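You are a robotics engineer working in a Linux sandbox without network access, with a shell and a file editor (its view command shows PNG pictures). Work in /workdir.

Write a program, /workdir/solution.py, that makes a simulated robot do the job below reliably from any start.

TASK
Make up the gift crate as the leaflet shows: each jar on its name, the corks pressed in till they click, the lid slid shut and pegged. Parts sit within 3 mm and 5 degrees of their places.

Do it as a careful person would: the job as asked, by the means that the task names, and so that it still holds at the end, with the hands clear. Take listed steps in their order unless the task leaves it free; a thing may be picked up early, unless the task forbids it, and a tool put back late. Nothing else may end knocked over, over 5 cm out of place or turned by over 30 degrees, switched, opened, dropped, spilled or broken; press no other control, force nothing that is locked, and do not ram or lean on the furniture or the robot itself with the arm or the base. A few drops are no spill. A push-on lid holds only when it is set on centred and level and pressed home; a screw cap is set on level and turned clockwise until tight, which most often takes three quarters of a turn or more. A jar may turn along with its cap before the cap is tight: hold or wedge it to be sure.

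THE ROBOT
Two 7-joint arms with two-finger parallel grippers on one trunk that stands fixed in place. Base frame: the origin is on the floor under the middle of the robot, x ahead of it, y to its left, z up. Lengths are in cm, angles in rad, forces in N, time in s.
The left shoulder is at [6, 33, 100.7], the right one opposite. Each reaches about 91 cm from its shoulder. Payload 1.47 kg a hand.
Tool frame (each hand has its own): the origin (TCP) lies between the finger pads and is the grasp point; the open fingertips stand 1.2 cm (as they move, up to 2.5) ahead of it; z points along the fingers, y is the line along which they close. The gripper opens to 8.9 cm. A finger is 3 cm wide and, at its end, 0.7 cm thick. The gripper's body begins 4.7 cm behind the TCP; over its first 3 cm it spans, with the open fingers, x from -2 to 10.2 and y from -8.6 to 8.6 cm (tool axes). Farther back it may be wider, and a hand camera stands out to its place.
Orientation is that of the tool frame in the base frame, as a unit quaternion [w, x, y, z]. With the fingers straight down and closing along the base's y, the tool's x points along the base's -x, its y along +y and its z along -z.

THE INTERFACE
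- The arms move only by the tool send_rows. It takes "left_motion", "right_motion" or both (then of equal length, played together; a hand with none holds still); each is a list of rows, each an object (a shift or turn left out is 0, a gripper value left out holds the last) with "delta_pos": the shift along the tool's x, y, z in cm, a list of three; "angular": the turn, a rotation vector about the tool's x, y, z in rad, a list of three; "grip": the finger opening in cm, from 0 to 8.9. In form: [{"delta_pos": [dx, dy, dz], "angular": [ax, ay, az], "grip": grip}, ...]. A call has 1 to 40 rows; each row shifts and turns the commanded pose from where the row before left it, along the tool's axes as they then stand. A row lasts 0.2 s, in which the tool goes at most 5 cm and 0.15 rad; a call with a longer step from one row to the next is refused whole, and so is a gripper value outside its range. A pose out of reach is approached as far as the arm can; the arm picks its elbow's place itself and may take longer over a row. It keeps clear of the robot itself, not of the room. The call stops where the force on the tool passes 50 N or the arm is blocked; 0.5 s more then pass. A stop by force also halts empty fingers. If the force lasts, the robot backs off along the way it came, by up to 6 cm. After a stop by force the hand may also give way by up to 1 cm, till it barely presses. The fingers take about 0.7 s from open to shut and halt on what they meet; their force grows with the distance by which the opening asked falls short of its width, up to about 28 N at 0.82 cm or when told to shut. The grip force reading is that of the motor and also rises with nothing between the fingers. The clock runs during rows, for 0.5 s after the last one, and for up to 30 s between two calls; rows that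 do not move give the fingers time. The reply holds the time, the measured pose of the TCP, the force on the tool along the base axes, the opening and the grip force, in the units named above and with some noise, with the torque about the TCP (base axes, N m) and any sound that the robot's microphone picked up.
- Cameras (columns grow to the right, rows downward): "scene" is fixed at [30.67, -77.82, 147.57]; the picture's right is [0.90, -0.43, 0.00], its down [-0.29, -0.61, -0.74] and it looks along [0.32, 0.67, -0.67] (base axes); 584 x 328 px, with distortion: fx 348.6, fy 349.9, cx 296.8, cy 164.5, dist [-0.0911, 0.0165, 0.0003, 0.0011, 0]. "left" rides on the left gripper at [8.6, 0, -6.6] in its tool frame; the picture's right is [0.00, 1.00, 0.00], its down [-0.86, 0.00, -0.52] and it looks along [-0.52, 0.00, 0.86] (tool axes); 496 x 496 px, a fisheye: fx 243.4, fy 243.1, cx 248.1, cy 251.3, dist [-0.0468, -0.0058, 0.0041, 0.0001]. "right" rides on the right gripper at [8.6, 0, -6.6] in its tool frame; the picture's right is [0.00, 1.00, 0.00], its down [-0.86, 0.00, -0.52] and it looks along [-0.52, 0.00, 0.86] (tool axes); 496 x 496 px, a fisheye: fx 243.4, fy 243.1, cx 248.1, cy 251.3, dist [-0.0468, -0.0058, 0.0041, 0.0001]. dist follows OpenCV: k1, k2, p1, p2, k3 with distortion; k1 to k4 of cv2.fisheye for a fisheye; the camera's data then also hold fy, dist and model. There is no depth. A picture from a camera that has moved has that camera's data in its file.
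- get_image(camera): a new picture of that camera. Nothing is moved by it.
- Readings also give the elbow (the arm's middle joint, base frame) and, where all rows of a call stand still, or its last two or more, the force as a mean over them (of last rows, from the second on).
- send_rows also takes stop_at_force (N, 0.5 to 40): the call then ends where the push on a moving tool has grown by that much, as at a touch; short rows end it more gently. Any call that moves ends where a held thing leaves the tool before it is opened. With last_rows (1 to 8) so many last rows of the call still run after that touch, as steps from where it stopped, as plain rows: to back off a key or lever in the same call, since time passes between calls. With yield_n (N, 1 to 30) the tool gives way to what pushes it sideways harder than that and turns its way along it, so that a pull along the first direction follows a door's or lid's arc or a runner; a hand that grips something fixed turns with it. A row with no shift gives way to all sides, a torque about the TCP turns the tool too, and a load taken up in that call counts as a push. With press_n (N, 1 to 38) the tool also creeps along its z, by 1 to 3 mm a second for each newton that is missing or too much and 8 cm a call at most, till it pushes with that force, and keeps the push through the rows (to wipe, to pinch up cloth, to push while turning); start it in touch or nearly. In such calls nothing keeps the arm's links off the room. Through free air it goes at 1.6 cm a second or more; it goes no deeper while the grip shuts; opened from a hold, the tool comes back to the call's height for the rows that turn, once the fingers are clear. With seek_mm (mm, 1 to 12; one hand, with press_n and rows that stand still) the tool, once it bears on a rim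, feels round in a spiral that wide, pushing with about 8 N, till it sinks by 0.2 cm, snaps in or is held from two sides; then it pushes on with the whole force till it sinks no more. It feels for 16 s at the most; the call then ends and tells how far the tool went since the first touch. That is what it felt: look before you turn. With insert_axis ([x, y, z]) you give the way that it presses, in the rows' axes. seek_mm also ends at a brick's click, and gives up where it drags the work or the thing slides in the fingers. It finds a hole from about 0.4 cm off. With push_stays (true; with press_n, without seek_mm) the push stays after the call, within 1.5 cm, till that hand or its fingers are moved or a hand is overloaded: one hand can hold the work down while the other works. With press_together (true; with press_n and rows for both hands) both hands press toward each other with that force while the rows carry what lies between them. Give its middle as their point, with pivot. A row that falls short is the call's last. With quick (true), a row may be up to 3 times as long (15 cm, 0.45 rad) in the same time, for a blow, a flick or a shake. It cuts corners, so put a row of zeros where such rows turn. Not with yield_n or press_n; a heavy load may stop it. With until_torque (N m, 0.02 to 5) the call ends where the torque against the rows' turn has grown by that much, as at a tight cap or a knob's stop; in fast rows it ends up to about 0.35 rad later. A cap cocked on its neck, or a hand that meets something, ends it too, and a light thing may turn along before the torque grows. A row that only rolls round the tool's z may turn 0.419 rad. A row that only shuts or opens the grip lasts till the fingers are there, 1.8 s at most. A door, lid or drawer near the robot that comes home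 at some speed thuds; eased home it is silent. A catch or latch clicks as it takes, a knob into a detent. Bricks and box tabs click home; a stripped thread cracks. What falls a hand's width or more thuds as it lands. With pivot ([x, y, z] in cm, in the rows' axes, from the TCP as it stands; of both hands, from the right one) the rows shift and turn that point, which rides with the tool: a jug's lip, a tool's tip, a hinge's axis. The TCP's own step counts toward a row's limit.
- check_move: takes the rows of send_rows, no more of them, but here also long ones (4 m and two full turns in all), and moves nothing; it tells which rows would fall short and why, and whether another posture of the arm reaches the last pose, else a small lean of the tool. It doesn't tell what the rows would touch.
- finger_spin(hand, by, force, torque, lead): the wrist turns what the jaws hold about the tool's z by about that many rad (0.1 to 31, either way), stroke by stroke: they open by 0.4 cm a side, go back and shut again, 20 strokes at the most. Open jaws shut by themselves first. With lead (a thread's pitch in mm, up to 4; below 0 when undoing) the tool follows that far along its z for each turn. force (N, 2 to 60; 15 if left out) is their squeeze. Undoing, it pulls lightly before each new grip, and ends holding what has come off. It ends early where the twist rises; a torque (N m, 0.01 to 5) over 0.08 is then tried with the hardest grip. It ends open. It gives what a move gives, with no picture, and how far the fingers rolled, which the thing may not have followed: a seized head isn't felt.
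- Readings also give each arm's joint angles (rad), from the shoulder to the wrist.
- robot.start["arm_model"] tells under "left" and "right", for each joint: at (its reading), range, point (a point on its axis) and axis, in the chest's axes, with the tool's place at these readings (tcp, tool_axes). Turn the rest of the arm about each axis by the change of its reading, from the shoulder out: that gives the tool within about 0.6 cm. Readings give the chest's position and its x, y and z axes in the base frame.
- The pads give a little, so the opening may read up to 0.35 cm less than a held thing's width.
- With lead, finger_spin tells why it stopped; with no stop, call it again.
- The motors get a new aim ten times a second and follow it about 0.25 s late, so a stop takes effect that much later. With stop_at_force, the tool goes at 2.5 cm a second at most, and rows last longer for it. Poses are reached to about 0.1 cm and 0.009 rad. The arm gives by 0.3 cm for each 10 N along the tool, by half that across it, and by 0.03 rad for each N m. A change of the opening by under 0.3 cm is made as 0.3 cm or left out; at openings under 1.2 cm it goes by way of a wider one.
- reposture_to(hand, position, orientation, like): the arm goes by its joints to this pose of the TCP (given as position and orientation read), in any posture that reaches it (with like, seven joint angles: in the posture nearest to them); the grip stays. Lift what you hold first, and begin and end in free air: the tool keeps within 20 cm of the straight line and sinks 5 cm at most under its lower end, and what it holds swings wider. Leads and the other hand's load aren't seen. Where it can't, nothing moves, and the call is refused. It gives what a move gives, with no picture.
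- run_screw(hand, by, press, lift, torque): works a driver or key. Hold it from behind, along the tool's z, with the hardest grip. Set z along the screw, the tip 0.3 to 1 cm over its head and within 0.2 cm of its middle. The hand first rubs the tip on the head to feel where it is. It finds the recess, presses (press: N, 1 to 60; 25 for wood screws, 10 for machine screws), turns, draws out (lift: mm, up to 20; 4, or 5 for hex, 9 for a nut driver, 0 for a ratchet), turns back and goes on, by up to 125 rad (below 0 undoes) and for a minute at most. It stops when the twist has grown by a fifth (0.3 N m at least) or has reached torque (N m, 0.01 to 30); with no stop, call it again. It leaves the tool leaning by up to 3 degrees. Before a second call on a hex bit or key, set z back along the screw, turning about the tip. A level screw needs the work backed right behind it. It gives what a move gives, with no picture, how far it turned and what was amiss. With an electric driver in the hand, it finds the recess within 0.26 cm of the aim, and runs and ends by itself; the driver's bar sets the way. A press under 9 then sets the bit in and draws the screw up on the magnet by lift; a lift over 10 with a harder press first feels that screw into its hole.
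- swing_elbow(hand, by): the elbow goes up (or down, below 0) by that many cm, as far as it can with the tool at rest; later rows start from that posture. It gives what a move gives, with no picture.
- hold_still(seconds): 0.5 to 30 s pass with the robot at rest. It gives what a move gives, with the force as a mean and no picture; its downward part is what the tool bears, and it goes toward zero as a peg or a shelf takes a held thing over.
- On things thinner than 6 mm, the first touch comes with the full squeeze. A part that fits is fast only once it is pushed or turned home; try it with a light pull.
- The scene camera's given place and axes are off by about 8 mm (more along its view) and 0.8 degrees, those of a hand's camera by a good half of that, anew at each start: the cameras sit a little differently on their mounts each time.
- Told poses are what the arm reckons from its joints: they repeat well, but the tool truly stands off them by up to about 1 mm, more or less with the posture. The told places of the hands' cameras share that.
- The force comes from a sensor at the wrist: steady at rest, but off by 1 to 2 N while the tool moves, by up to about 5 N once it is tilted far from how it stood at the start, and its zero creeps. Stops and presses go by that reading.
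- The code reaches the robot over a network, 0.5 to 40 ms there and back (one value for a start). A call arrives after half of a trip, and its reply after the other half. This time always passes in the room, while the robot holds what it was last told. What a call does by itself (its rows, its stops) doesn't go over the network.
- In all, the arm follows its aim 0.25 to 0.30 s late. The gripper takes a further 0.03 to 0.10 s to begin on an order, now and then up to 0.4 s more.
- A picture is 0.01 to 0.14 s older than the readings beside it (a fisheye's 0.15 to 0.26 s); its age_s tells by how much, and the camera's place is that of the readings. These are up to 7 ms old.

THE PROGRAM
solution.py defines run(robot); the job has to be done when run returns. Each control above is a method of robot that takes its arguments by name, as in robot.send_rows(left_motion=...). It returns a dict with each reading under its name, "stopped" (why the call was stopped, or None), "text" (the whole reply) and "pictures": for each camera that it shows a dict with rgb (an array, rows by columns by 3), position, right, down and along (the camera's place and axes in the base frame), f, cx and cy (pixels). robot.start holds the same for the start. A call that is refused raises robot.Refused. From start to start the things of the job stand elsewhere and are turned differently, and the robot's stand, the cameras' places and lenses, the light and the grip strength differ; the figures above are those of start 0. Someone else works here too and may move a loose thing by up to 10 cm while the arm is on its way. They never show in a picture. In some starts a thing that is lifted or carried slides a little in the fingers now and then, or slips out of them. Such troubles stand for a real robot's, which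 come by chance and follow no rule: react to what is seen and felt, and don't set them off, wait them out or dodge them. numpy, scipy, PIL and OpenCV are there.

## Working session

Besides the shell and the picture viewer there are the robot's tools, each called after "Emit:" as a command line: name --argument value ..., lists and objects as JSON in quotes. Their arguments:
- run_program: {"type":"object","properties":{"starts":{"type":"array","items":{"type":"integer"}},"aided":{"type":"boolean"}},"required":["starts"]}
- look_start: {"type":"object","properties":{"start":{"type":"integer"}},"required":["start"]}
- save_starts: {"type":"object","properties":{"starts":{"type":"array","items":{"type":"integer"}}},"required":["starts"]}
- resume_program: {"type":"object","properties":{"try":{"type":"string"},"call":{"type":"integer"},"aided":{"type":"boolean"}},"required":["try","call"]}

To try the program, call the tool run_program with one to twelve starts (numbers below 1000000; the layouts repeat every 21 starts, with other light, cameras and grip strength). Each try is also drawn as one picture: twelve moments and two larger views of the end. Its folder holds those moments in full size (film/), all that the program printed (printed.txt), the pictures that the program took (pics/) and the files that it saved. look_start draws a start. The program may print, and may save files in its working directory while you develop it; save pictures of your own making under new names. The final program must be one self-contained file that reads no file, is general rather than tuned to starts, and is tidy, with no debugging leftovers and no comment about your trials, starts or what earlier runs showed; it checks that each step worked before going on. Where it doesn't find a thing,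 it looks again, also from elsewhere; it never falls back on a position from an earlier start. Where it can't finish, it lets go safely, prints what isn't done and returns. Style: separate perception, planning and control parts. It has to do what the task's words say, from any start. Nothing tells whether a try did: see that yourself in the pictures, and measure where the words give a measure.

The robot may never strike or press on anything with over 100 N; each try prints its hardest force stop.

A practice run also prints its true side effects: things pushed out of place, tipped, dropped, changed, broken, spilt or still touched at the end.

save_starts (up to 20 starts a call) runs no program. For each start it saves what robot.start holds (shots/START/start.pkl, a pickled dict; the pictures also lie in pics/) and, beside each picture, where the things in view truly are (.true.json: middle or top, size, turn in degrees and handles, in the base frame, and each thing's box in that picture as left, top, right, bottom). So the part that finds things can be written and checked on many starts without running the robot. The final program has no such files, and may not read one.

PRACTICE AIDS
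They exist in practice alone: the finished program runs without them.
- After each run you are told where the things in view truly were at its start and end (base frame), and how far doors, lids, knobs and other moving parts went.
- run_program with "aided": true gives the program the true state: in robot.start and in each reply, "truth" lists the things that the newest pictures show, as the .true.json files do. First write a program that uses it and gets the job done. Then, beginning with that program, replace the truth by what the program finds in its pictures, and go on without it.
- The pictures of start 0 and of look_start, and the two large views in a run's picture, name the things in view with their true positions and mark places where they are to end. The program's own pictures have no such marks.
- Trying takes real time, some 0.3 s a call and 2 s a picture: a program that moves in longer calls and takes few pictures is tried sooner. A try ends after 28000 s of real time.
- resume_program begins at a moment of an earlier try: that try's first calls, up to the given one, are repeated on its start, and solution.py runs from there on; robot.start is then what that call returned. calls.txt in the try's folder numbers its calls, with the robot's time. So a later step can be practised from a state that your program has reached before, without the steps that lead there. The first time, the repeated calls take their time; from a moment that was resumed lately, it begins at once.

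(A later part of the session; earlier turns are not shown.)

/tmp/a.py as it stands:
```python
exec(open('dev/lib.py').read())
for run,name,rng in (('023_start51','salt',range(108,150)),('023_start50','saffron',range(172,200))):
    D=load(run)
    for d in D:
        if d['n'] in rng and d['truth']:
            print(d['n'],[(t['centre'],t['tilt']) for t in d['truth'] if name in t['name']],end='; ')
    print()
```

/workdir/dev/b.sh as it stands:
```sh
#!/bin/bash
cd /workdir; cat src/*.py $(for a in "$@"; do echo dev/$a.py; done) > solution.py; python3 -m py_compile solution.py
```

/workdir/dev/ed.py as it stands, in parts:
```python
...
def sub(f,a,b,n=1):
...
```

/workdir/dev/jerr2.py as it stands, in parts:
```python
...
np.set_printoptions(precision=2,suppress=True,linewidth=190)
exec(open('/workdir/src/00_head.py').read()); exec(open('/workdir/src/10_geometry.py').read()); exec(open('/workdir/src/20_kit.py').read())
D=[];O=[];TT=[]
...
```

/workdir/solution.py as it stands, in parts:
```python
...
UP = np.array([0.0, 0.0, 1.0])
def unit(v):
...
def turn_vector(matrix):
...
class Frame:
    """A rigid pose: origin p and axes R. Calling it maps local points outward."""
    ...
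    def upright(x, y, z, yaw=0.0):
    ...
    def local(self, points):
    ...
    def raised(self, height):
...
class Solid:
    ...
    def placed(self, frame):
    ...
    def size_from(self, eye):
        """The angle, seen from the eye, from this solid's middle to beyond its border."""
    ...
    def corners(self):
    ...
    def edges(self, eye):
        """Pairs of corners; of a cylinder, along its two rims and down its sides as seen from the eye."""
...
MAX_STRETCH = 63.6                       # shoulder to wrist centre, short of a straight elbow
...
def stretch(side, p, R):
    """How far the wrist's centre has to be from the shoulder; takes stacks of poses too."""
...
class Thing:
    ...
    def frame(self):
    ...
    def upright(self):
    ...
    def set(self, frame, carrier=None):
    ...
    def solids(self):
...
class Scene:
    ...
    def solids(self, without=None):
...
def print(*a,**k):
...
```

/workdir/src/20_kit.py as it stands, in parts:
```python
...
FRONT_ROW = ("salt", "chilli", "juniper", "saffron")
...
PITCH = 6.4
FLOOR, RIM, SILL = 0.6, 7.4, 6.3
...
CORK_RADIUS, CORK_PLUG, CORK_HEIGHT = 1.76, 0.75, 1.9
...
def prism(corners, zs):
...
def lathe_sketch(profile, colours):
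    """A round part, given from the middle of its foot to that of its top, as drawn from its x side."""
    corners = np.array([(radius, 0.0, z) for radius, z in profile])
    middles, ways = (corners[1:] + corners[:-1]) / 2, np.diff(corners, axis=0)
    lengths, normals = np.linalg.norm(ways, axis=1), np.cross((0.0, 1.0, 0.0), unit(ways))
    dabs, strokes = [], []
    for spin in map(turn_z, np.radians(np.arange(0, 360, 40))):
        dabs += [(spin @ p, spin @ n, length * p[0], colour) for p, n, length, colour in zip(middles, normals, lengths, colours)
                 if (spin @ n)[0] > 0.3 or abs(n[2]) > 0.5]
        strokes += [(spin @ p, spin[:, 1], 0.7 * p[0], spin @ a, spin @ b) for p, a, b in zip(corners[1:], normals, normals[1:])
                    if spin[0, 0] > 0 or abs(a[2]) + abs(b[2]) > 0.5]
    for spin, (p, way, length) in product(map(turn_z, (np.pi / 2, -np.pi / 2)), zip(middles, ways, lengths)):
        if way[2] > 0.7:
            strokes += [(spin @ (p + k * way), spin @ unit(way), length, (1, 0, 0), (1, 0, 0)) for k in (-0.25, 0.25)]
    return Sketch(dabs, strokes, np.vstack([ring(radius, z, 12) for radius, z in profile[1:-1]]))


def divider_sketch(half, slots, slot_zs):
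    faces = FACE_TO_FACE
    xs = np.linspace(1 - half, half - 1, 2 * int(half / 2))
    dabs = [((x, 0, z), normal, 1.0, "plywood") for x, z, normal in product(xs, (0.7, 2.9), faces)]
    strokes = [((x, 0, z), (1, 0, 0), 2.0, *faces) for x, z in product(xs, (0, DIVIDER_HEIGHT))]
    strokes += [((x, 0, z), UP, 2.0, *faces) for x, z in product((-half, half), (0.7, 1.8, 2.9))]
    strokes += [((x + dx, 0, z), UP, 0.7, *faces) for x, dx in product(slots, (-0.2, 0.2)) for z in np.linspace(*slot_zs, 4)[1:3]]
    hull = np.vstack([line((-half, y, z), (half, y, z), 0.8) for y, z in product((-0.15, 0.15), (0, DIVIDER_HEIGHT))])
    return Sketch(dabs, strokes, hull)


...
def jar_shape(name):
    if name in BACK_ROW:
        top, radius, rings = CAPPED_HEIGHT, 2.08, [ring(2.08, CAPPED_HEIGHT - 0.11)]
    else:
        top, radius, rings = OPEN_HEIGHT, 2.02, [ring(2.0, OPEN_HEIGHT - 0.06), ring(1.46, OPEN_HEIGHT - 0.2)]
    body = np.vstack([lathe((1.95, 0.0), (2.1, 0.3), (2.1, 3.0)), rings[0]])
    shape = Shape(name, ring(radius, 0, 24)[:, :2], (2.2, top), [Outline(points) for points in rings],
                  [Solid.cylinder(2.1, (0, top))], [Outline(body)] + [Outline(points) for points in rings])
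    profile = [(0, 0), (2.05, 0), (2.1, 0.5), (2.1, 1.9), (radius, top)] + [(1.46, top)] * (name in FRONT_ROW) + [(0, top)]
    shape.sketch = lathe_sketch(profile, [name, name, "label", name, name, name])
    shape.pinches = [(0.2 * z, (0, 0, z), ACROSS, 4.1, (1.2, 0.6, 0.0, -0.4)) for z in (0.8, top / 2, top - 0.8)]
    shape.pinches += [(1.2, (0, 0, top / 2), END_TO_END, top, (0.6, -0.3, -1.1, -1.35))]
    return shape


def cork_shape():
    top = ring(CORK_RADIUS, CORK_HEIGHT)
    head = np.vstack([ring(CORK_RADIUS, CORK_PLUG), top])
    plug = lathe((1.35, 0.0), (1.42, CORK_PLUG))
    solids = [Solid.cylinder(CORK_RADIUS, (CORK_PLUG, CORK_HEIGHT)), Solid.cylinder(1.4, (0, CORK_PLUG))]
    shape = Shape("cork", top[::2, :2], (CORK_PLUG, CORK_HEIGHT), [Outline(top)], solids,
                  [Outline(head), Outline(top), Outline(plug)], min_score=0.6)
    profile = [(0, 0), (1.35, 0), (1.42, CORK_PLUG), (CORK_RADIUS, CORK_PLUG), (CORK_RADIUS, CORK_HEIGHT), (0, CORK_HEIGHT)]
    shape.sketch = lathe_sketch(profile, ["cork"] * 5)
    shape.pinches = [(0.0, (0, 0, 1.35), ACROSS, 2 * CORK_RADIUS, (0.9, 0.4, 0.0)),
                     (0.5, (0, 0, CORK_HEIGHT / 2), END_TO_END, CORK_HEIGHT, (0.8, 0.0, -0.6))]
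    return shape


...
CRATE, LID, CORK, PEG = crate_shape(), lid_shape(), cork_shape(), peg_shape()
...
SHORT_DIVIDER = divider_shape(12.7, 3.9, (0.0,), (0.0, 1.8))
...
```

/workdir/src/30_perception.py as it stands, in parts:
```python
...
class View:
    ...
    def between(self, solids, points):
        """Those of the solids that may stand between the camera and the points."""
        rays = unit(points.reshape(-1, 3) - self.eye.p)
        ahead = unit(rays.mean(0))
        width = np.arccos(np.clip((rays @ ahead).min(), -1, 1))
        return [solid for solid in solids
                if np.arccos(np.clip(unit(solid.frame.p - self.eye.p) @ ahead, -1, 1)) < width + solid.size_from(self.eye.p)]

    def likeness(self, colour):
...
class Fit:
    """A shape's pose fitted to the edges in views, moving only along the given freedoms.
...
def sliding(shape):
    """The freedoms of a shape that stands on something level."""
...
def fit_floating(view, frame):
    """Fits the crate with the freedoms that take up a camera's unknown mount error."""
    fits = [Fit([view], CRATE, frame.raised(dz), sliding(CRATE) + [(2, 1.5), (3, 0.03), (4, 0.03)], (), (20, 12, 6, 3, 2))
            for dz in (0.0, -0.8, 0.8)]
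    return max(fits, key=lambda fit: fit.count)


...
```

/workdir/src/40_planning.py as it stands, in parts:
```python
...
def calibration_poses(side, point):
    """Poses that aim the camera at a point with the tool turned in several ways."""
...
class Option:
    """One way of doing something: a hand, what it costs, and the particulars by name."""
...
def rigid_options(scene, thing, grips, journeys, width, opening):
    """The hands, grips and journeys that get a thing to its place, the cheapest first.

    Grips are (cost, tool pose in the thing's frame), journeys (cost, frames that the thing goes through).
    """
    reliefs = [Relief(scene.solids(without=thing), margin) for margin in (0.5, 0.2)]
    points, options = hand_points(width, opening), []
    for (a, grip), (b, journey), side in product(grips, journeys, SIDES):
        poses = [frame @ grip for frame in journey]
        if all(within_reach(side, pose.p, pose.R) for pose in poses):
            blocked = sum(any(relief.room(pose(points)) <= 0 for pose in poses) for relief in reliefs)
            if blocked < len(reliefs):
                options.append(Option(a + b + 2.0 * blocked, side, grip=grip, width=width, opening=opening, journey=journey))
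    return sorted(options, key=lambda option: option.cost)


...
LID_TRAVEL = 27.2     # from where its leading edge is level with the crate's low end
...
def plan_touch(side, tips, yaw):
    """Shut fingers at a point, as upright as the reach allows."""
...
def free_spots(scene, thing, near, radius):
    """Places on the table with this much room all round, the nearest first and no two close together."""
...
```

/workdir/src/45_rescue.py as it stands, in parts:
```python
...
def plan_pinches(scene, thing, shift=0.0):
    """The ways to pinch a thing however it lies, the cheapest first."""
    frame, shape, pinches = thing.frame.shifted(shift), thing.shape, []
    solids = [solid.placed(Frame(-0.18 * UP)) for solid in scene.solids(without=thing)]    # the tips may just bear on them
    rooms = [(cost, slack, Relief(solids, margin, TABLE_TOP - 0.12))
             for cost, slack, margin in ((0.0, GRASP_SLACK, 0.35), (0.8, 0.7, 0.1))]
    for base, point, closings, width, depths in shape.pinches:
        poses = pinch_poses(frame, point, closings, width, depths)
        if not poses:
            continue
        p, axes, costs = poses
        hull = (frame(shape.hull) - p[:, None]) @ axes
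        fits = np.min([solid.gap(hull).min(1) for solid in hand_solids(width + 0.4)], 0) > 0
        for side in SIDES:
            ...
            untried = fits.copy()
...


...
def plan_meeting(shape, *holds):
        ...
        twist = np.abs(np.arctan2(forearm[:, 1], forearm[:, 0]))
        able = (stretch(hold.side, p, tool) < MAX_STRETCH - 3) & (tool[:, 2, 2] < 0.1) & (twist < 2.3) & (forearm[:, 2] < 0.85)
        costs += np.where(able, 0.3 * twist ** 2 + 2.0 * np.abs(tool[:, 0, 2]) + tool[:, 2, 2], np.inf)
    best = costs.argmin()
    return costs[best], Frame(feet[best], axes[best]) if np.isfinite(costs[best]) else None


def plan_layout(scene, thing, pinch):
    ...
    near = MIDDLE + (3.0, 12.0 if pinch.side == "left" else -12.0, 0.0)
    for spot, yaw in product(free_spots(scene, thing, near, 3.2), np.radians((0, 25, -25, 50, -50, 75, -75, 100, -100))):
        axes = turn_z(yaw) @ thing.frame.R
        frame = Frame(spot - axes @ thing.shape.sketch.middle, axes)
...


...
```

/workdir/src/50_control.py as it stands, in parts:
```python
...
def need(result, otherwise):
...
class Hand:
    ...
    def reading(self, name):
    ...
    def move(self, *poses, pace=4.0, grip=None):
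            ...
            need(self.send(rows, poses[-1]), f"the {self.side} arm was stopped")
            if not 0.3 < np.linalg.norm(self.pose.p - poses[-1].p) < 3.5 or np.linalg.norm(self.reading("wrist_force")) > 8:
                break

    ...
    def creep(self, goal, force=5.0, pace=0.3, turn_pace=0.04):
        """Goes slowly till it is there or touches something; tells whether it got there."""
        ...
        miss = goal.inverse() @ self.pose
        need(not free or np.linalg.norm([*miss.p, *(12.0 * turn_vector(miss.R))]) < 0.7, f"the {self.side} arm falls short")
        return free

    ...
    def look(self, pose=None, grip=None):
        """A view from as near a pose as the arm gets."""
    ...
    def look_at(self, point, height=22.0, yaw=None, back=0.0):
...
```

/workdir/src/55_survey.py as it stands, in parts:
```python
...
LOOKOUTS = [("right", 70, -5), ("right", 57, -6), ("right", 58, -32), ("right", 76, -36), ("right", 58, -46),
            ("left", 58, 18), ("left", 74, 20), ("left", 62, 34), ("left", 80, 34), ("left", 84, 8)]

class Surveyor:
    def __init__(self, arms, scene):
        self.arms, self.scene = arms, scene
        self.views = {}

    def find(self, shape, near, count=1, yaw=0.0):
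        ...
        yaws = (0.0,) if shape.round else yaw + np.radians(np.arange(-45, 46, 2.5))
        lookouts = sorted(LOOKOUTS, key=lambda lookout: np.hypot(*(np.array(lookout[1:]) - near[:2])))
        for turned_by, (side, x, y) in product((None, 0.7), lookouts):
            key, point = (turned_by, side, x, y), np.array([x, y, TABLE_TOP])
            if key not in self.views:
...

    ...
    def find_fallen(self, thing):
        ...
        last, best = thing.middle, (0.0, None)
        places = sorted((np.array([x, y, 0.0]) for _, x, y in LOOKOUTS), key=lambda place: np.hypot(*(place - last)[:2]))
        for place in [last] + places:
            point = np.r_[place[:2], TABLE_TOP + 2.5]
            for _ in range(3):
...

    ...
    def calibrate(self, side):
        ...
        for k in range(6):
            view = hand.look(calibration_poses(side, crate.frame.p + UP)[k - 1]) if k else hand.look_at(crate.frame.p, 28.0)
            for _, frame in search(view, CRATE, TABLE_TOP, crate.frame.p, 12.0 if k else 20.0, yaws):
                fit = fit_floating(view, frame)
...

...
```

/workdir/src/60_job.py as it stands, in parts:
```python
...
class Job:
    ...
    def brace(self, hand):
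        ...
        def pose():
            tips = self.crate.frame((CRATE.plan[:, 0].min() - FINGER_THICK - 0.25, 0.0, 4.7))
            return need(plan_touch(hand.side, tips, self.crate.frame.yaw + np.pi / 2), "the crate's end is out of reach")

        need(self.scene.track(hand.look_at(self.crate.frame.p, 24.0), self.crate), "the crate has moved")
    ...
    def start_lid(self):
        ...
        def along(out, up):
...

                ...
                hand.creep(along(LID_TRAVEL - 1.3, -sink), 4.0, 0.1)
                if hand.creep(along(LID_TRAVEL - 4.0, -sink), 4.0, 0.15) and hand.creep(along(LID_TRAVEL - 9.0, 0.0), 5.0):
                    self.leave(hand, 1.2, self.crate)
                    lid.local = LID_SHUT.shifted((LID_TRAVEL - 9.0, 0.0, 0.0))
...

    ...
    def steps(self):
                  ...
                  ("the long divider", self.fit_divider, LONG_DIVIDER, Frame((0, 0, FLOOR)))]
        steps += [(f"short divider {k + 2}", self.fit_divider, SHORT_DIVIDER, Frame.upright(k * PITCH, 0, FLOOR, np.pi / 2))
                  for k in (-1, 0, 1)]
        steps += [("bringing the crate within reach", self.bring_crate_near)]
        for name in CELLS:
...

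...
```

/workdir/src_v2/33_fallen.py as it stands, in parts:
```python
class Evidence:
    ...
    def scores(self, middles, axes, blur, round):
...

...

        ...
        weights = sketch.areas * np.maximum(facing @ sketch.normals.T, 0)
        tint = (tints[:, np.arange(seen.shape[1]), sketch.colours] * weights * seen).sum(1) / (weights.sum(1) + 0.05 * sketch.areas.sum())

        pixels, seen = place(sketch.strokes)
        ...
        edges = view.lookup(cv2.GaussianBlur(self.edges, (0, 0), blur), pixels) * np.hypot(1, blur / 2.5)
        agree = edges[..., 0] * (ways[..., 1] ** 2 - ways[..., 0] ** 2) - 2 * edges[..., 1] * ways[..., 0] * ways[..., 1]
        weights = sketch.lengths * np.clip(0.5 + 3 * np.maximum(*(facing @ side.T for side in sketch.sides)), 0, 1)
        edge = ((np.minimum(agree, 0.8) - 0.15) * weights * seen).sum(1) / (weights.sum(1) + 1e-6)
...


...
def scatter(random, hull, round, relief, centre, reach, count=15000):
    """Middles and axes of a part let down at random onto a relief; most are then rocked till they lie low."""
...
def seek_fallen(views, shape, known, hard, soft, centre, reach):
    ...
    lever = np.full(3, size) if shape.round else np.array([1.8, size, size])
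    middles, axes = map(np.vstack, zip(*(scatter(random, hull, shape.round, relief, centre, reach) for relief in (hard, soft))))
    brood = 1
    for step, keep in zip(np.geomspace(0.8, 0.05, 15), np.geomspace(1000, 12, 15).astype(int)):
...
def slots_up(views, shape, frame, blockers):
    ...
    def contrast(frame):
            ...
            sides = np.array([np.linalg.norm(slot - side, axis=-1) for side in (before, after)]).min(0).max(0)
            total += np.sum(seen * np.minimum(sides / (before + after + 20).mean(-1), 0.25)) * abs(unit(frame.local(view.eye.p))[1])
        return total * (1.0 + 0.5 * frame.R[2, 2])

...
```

```bash
cd /workdir; rm -rf src_v3; cp -r src src_v3; python3 - <<'E'
exec(open('dev/ed.py').read())
K='20_kit.py'
sub(K,'colour) for p, n, length, colour in zip(middles, normals, lengths, colours)\n','colour)\n                 for p, n, length, colour in zip(middles, normals, lengths, colours)\n')
sub(K,'spin @ b) for p, a, b in zip(corners[1:], normals, normals[1:])\n','spin @ b)\n                    for p, a, b in zip(corners[1:], normals, normals[1:])\n')
sub(K,'*faces) for x, dx in product(slots, (-0.2, 0.2)) for z in np.linspace(*slot_zs, 4)[1:3]]','*faces)\n                for x, dx, z in product(slots, (-0.2, 0.2), np.linspace(*slot_zs, 4)[1:3])]')
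sub(K,'''    profile = [(0, 0), (2.05, 0), (2.1, 0.5), (2.1, 1.9), (radius, top)] + [(1.46, top)] * (name in FRONT_ROW) + [(0, top)]
''','''    mouth = [(1.46, top)] if name in FRONT_ROW else []
    profile = [(0, 0), (2.05, 0), (2.1, 0.5), (2.1, 1.9), (radius, top), *mouth, (0, top)]
''')
sub(K,'''(CORK_RADIUS, CORK_PLUG), (CORK_RADIUS, CORK_HEIGHT), (0, CORK_HEIGHT)]''','''(CORK_RADIUS, CORK_PLUG),
               (CORK_RADIUS, CORK_HEIGHT), (0, CORK_HEIGHT)]''')
P='30_perception.py'
sub(P,'''        return [solid for solid in solids
                if np.arccos(np.clip(unit(solid.frame.p - self.eye.p) @ ahead, -1, 1)) < width + solid.size_from(self.eye.p)]
''','''        angles = [np.arccos(np.clip(unit(solid.frame.p - self.eye.p) @ ahead, -1, 1)) for solid in solids]
        return [solid for solid, angle in zip(solids, angles) if angle < width + solid.size_from(self.eye.p)]
''')
sub(P,'''    fits = [Fit([view], CRATE, frame.raised(dz), sliding(CRATE) + [(2, 1.5), (3, 0.03), (4, 0.03)], (), (20, 12, 6, 3, 2))
            for dz in (0.0, -0.8, 0.8)]
''','''    freedoms = sliding(CRATE) + [(2, 1.5), (3, 0.03), (4, 0.03)]
    fits = [Fit([view], CRATE, frame.raised(dz), freedoms, (), (20, 12, 6, 3, 2)) for dz in (0.0, -0.8, 0.8)]
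''')
F='33_fallen.py'
sub(F,'''        tint = (tints[:, np.arange(seen.shape[1]), sketch.colours] * weights * seen).sum(1) / (weights.sum(1) + 0.05 * sketch.areas.sum())
''','''        tints = tints[:, np.arange(seen.shape[1]), sketch.colours]
        tint = (tints * weights * seen).sum(1) / (weights.sum(1) + 0.05 * sketch.areas.sum())
''')
sub(F,'''        agree = edges[..., 0] * (ways[..., 1] ** 2 - ways[..., 0] ** 2) - 2 * edges[..., 1] * ways[..., 0] * ways[..., 1]
''','''        right, down = np.moveaxis(ways, -1, 0)
        agree = edges[..., 0] * (down ** 2 - right ** 2) - 2 * edges[..., 1] * right * down
''')
sub(F,'''    middles, axes = map(np.vstack, zip(*(scatter(random, hull, shape.round, relief, centre, reach) for relief in (hard, soft))))
''','''    draws = [scatter(random, hull, shape.round, relief, centre, reach) for relief in (hard, soft)]
    middles, axes = map(np.vstack, zip(*draws))
''')
sub(F,'''            total += np.sum(seen * np.minimum(sides / (before + after + 20).mean(-1), 0.25)) * abs(unit(frame.local(view.eye.p))[1])
''','''            facing = abs(unit(frame.local(view.eye.p))[1])
            total += facing * np.sum(seen * np.minimum(sides / (before + after + 20).mean(-1), 0.25))
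''')
sub('40_planning.py','''                options.append(Option(a + b + 2.0 * blocked, side, grip=grip, width=width, opening=opening, journey=journey))
''','''                cost = a + b + 2.0 * blocked
                options.append(Option(cost, side, grip=grip, width=width, opening=opening, journey=journey))
''')
R='45_rescue.py'
sub(R,'''    solids = [solid.placed(Frame(-0.18 * UP)) for solid in scene.solids(without=thing)]    # the tips may just bear on them
''','''    solids = [solid.placed(Frame(-0.18 * UP)) for solid in scene.solids(without=thing)]    # the tips may touch them
''')
sub(R,'''        able = (stretch(hold.side, p, tool) < MAX_STRETCH - 3) & (tool[:, 2, 2] < 0.1) & (twist < 2.3) & (forearm[:, 2] < 0.85)
''','''        able = (stretch(hold.side, p, tool) < MAX_STRETCH - 3) & (tool[:, 2, 2] < 0.1)
        able &= (twist < 2.3) & (forearm[:, 2] < 0.85)
''')
sub(R,'''    for spot, yaw in product(free_spots(scene, thing, near, 3.2), np.radians((0, 25, -25, 50, -50, 75, -75, 100, -100))):
''','''    yaws = np.radians((0, 25, -25, 50, -50, 75, -75, 100, -100))
    for spot, yaw in product(free_spots(scene, thing, near, 3.2), yaws):
''')
C='50_control.py'
sub(C,'''            if not 0.3 < np.linalg.norm(self.pose.p - poses[-1].p) < 3.5 or np.linalg.norm(self.reading("wrist_force")) > 8:
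''','''            short = np.linalg.norm(self.pose.p - poses[-1].p)
            if not 0.3 < short < 3.5 or np.linalg.norm(self.reading("wrist_force")) > 8:
''')
sub(C,'''        need(not free or np.linalg.norm([*miss.p, *(12.0 * turn_vector(miss.R))]) < 0.7, f"the {self.side} arm falls short")
''','''        short = np.linalg.norm([*miss.p, *(12.0 * turn_vector(miss.R))])
        need(not free or short < 0.7, f"the {self.side} arm falls short")
''')
S='55_survey.py'
sub(S,'''        places = sorted((np.array([x, y, 0.0]) for _, x, y in LOOKOUTS), key=lambda place: np.hypot(*(place - last)[:2]))
        for place in [last] + places:
''','''        for place in [last] + [(x, y) for _, x, y in lookouts_near(last)]:
''')
sub(S,'''        lookouts = sorted(LOOKOUTS, key=lambda lookout: np.hypot(*(np.array(lookout[1:]) - near[:2])))
        for turned_by, (side, x, y) in product((None, 0.7), lookouts):
''','''        for turned_by, (side, x, y) in product((None, 0.7), lookouts_near(near)):
''')
sub(S,'''

class Surveyor:''','''

def lookouts_near(point):
    return sorted(LOOKOUTS, key=lambda lookout: np.hypot(*(np.array(lookout[1:]) - point[:2])))


class Surveyor:''')
sub(S,'''            view = hand.look(calibration_poses(side, crate.frame.p + UP)[k - 1]) if k else hand.look_at(crate.frame.p, 28.0)
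''','''            poses = calibration_poses(side, crate.frame.p + UP)
            view = hand.look(poses[k - 1]) if k else hand.look_at(crate.frame.p, 28.0)
''')
J='60_job.py'
sub(J,'''            return need(plan_touch(hand.side, tips, self.crate.frame.yaw + np.pi / 2), "the crate's end is out of reach")
''','''            touch = plan_touch(hand.side, tips, self.crate.frame.yaw + np.pi / 2)
            return need(touch, "the crate's end is out of reach")
''')
sub(J,'''                if hand.creep(along(LID_TRAVEL - 4.0, -sink), 4.0, 0.15) and hand.creep(along(LID_TRAVEL - 9.0, 0.0), 5.0):
''','''                entered = hand.creep(along(LID_TRAVEL - 4.0, -sink), 4.0, 0.15)
                if entered and hand.creep(along(LID_TRAVEL - 9.0, 0.0), 5.0):
''')
sub(J,'''        steps += [(f"short divider {k + 2}", self.fit_divider, SHORT_DIVIDER, Frame.upright(k * PITCH, 0, FLOOR, np.pi / 2))
                  for k in (-1, 0, 1)]
''','''        seats = [Frame.upright(k * PITCH, 0, FLOOR, np.pi / 2) for k in (-1, 0, 1)]
        steps += [(f"short divider {k + 1}", self.fit_divider, SHORT_DIVIDER, seat) for k, seat in enumerate(seats)]
''')
import glob
for f in glob.glob('src/*.py'):
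    s=open(f).read()
    if s.startswith('# ===='): open(f,'w').write('\n\n'+s)
E
dev/b.sh; grep -c '.\{121,\}' solution.py; python3 -m pyflakes solution.py 2>&1 | head; python3 -m pycodestyle --max-line-length=120 solution.py 2>&1 | head; wc -l solution.py; grep -n "#" solution.py | grep -v "# ====" | cut -c1-170
```

```text
0
python3.13: No module named pyflakes
python3.13: No module named pycodestyle
2541 solution.py
19:# Geometry: frames and solids
77:        undo = np.linalg.inv(self.R)    # the transpose would let rounding errors grow from fit to fit
169:# The robot's build
174:WRIST_BEHIND, WRIST_ASIDE = 24.7, 7.6    # the wrist's centre, from the TCP and the tool's axis
175:MAX_STRETCH = 63.6                       # shoulder to wrist centre, short of a straight elbow
177:TIP_THICK, TIP_LONG = 0.72, 0.75         # the thin end of a finger
178:FINGER_THICK, FINGER_LONG = 1.36, 3.95   # the finger up to where its link slants outward
179:LENS = np.array([8.6, 0.0, -6.6])        # hand camera in the tool frame
250:# The kit: shapes and colours of its parts, each in a frame under its middle
255:# Colour under the light that gives the table TABLE_RGB, and the spread of its tone.
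276:# The crate's x runs towards its low end, where the lid goes in; its y points to the back.
413:        self.slope = 0.0    # of its axis as it lies on a level top
535:# Perception
815:    if shape in (CRATE, LID):    # their long sides fit just as well when they are off lengthwise
1099:        self.tried_grips = []    # tool poses from which it has not been got
1166:        return score * (0.5 if on_leaflet else 1.0), frame    # its drawings look much like the parts
1229:# Planning
1237:GRASP_SLACK, RELEASE_SLACK = 1.4, 0.4    # how much wider than the thing the fingers stand
1238:HEADROOM = 0.12                          # kept between the gripper and what lies under it
1239:CARRY_GAP = 1.2                          # kept around the gripper and its load on their way
1240:SAG = 0.9                                # and more under the load, which may slide down in the fingers
1241:MIDDLE = np.array([61.0, 3.0, TABLE_TOP])    # where both arms work with ease
1242:EASY_REACH = 70.5                        # from a shoulder, with the fingers straight down
1522:LID_TRAVEL = 27.2     # from where its leading edge is level with the crate's low end
1646:    solids = [solid.placed(Frame(-0.18 * UP)) for solid in scene.solids(without=thing)]    # the tips may touch them
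1743:# Control
1764:        self.hold = None         # the frame of what it carries, in the tool frame
1766:        self.clicks = 0          # how many clicks were heard during its moves
1767:        self.aimed = self.pose   # the commanded pose, which the next rows go on from
1947:# Looking around: moves the cameras and keeps the scene up to date
2078:        names = sorted(CELLS, key=lambda name: name == "salt")    # glare can make any jar look white
2089:# The job
2105:        self.base = self.crate    # what things are being put into: the crate, and at the end its lid
2106:        self.origin = None        # where the thing in hand was taken from
2107:        self.settled = None       # where the crate stood when it was last found to be within reach
2109:    # ---- taking and leaving ----
2243:    # ---- round things ----
2300:    # ---- the steps ----
2527:            except Exception as mishap:    # whatever it is, the hands have to be cleared
```

```bash
cd /workdir; grep -m6 "fit wood16\|PRINT\|STEP" runs/034_start88/log.txt | cut -c1-150; grep -c bring_crate runs/034_start88/log.txt; ls runs/032_start86 runs/032_start86/pics | head -24; cat > dev/lint.py <<'E'
import ast,builtins,collections,re
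s=open('/workdir/solution.py').read(); t=ast.parse(s); words=collections.Counter(re.findall(r'[A-Za-z_]\w*',s))
defs=[n.name for n in ast.walk(t) if isinstance(n,(ast.FunctionDef,ast.ClassDef))]
stores={n.id for n in ast.walk(t) if isinstance(n,ast.Name) and isinstance(n.ctx,ast.Store)}|{a.arg for n in ast.walk(t) if isinstance(n,ast.arguments) for a in n.args+n.kwonlyargs+[x for x in (n.vararg,n.kwarg) if x]}
imps={(a.asname or a.name) for n in ast.walk(t) if isinstance(n,(ast.Import,ast.ImportFrom)) for a in n.names}|{n.name for n in ast.walk(t) if isinstance(n,ast.ExceptHandler)}
attrs={n.attr for n in ast.walk(t) if isinstance(n,ast.Attribute) and isinstance(n.ctx,ast.Store)}
print('unused',[d for d in set(defs)|stores|imps|attrs if d and words[d]<2 and not d.startswith('__')])
print('undefined',{n.id for n in ast.walk(t) if isinstance(n,ast.Name) and isinstance(n.ctx,ast.Load)}-set(defs)-stores-imps-set(dir(builtins)))
for f in ast.walk(t):
    if isinstance(f,ast.FunctionDef):
        L={n.id for n in ast.walk(f) if isinstance(n,ast.Name) and isinstance(n.ctx,ast.Load)}
        U=({n.id for n in ast.walk(f) if isinstance(n,ast.Name) and isinstance(n.ctx,ast.Store)}|{a.arg for a in f.args.args})-L-{'_','self'}
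        if U: print(f.name,U)
E
python3 dev/lint.py
```

```text
STEP 5 the long divider after call 55
   fit wood16 [76.01 -4.84 74.  ] y-101.1 t0.0 moved [0.2  0.21 0.  ] n63 sh0.18 dbt0.04 gift crate err [ 3.64 -0.44]
   fit wood16 [76.26 -4.73 74.  ] y-99.5 t0.0 moved [ 0.33 -0.22  0.  ] n60 sh0.17 dbt0.04 gift crate err [ 3.9  -0.33]
   fit wood16 [75.97 -4.86 74.  ] y-103.4 t0.0 moved [0.16 0.2  0.  ] n91 sh0.20 dbt0.04 gift crate err [ 3.58 -0.45]
   fit wood16 [72.27 -4.4  74.  ] y-90.7 t0.0 moved [ 0.17 -0.3   0.  ] n494 sh0.97 dbt0.01 gift crate err [-0.03 -0.  ]
   fit wood16 [72.27 -4.4  74.  ] y-90.7 t0.0 moved [ 0.17 -0.02  0.  ] n494 sh0.97 dbt0.01 gift crate err [-0.03 -0.  ]
1
runs/032_start86:
calls.txt
data.pkl
film
film.png
log.txt
pics
printed.txt
solution.py
states.pkl

runs/032_start86/pics:
000_left.json
000_left.png
000_right.json
000_right.png
000_scene.json
000_scene.png
005_right.json
005_right.png
008_right.json
008_right.png
010_right.json
010_right.png
unused ['prism']
undefined set()
trace {'eye'}
```

```bash
cd /workdir && ls src dev && grep -n "prism" src/*.py
```

```text
dev:
b.sh
ba.py
base.py
cal0.pkl
cals.pkl
cam.py
cases.py
collect.py
collect2.py
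common.py
cv.py
drags.py
drop.py
e1.py
e2.py
ed.py
force.py
jerr.py
jerr2.py
jerr3.py
jerr4.py
l.sh
lib.py
lint.py
log.py
m1.py
m2.py
mkcases.py
mont.py
nudge.py
pv.py
rs.py
s.sh
s2.sh
show.py
skip.py
t.py
t_cal.py
t_crate.py
t_crate2.py
t_crate3.py
t_det.py
t_fall.py
t_ov.py
t_plan.py
t_seek.py
t_surv.py
topng.py

src:
00_head.py
10_geometry.py
20_kit.py
30_perception.py
33_fallen.py
35_scene.py
40_planning.py
45_rescue.py
50_control.py
55_survey.py
60_job.py
src/20_kit.py:96:def prism(corners, zs):
```

```bash
cd /workdir && sed -n 85,112p src/20_kit.py
```

```text
    return starts[index] + ways * (at - bounds[index])[:, None], ways


def rectangle(xs, ys):
    return np.array([(xs[0], ys[0]), (xs[1], ys[0]), (xs[1], ys[1]), (xs[0], ys[1])], float)


def lathe(*profile):
    return np.vstack([ring(radius, z) for radius, z in profile])


def prism(corners, zs):
    return np.vstack([np.c_[corners, np.full(len(corners), z)] for z in zs])


class Sketch:
    """A rough drawing of a part, for seeking it in any pose: dabs of its colours and strokes along its edges.

    A dab is (point, normal, area, colour), a stroke (point, way, length, normal on one side, on the other).
    """

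    def __init__(self, dabs, strokes, hull):
        self.dabs, self.normals, self.areas, colours = (np.array(column) for column in zip(*dabs))
        self.palette, self.colours = np.unique(colours, return_inverse=True)
        self.strokes, self.ways, self.lengths, *self.sides = (np.array(column, float) for column in zip(*strokes))
        self.hull, self.middle = hull, (hull.min(0) + hull.max(0)) / 2
```

```bash
cd /workdir && python3 - <<'E'
p='src/20_kit.py'
s=open(p).read()
a='''def prism(corners, zs):
    return np.vstack([np.c_[corners, np.full(len(corners), z)] for z in zs])


'''
assert a in s
open(p,'w').write(s.replace(a,''))
E
dev/b.sh; python3 dev/lint.py; wc -l solution.py; cat src/*.py | cmp - solution.py && echo same; grep -n "open(\|truth\|pickle\|imwrite" solution.py
```

```text
unused []
undefined set()
trace {'eye'}
2537 solution.py
same
```

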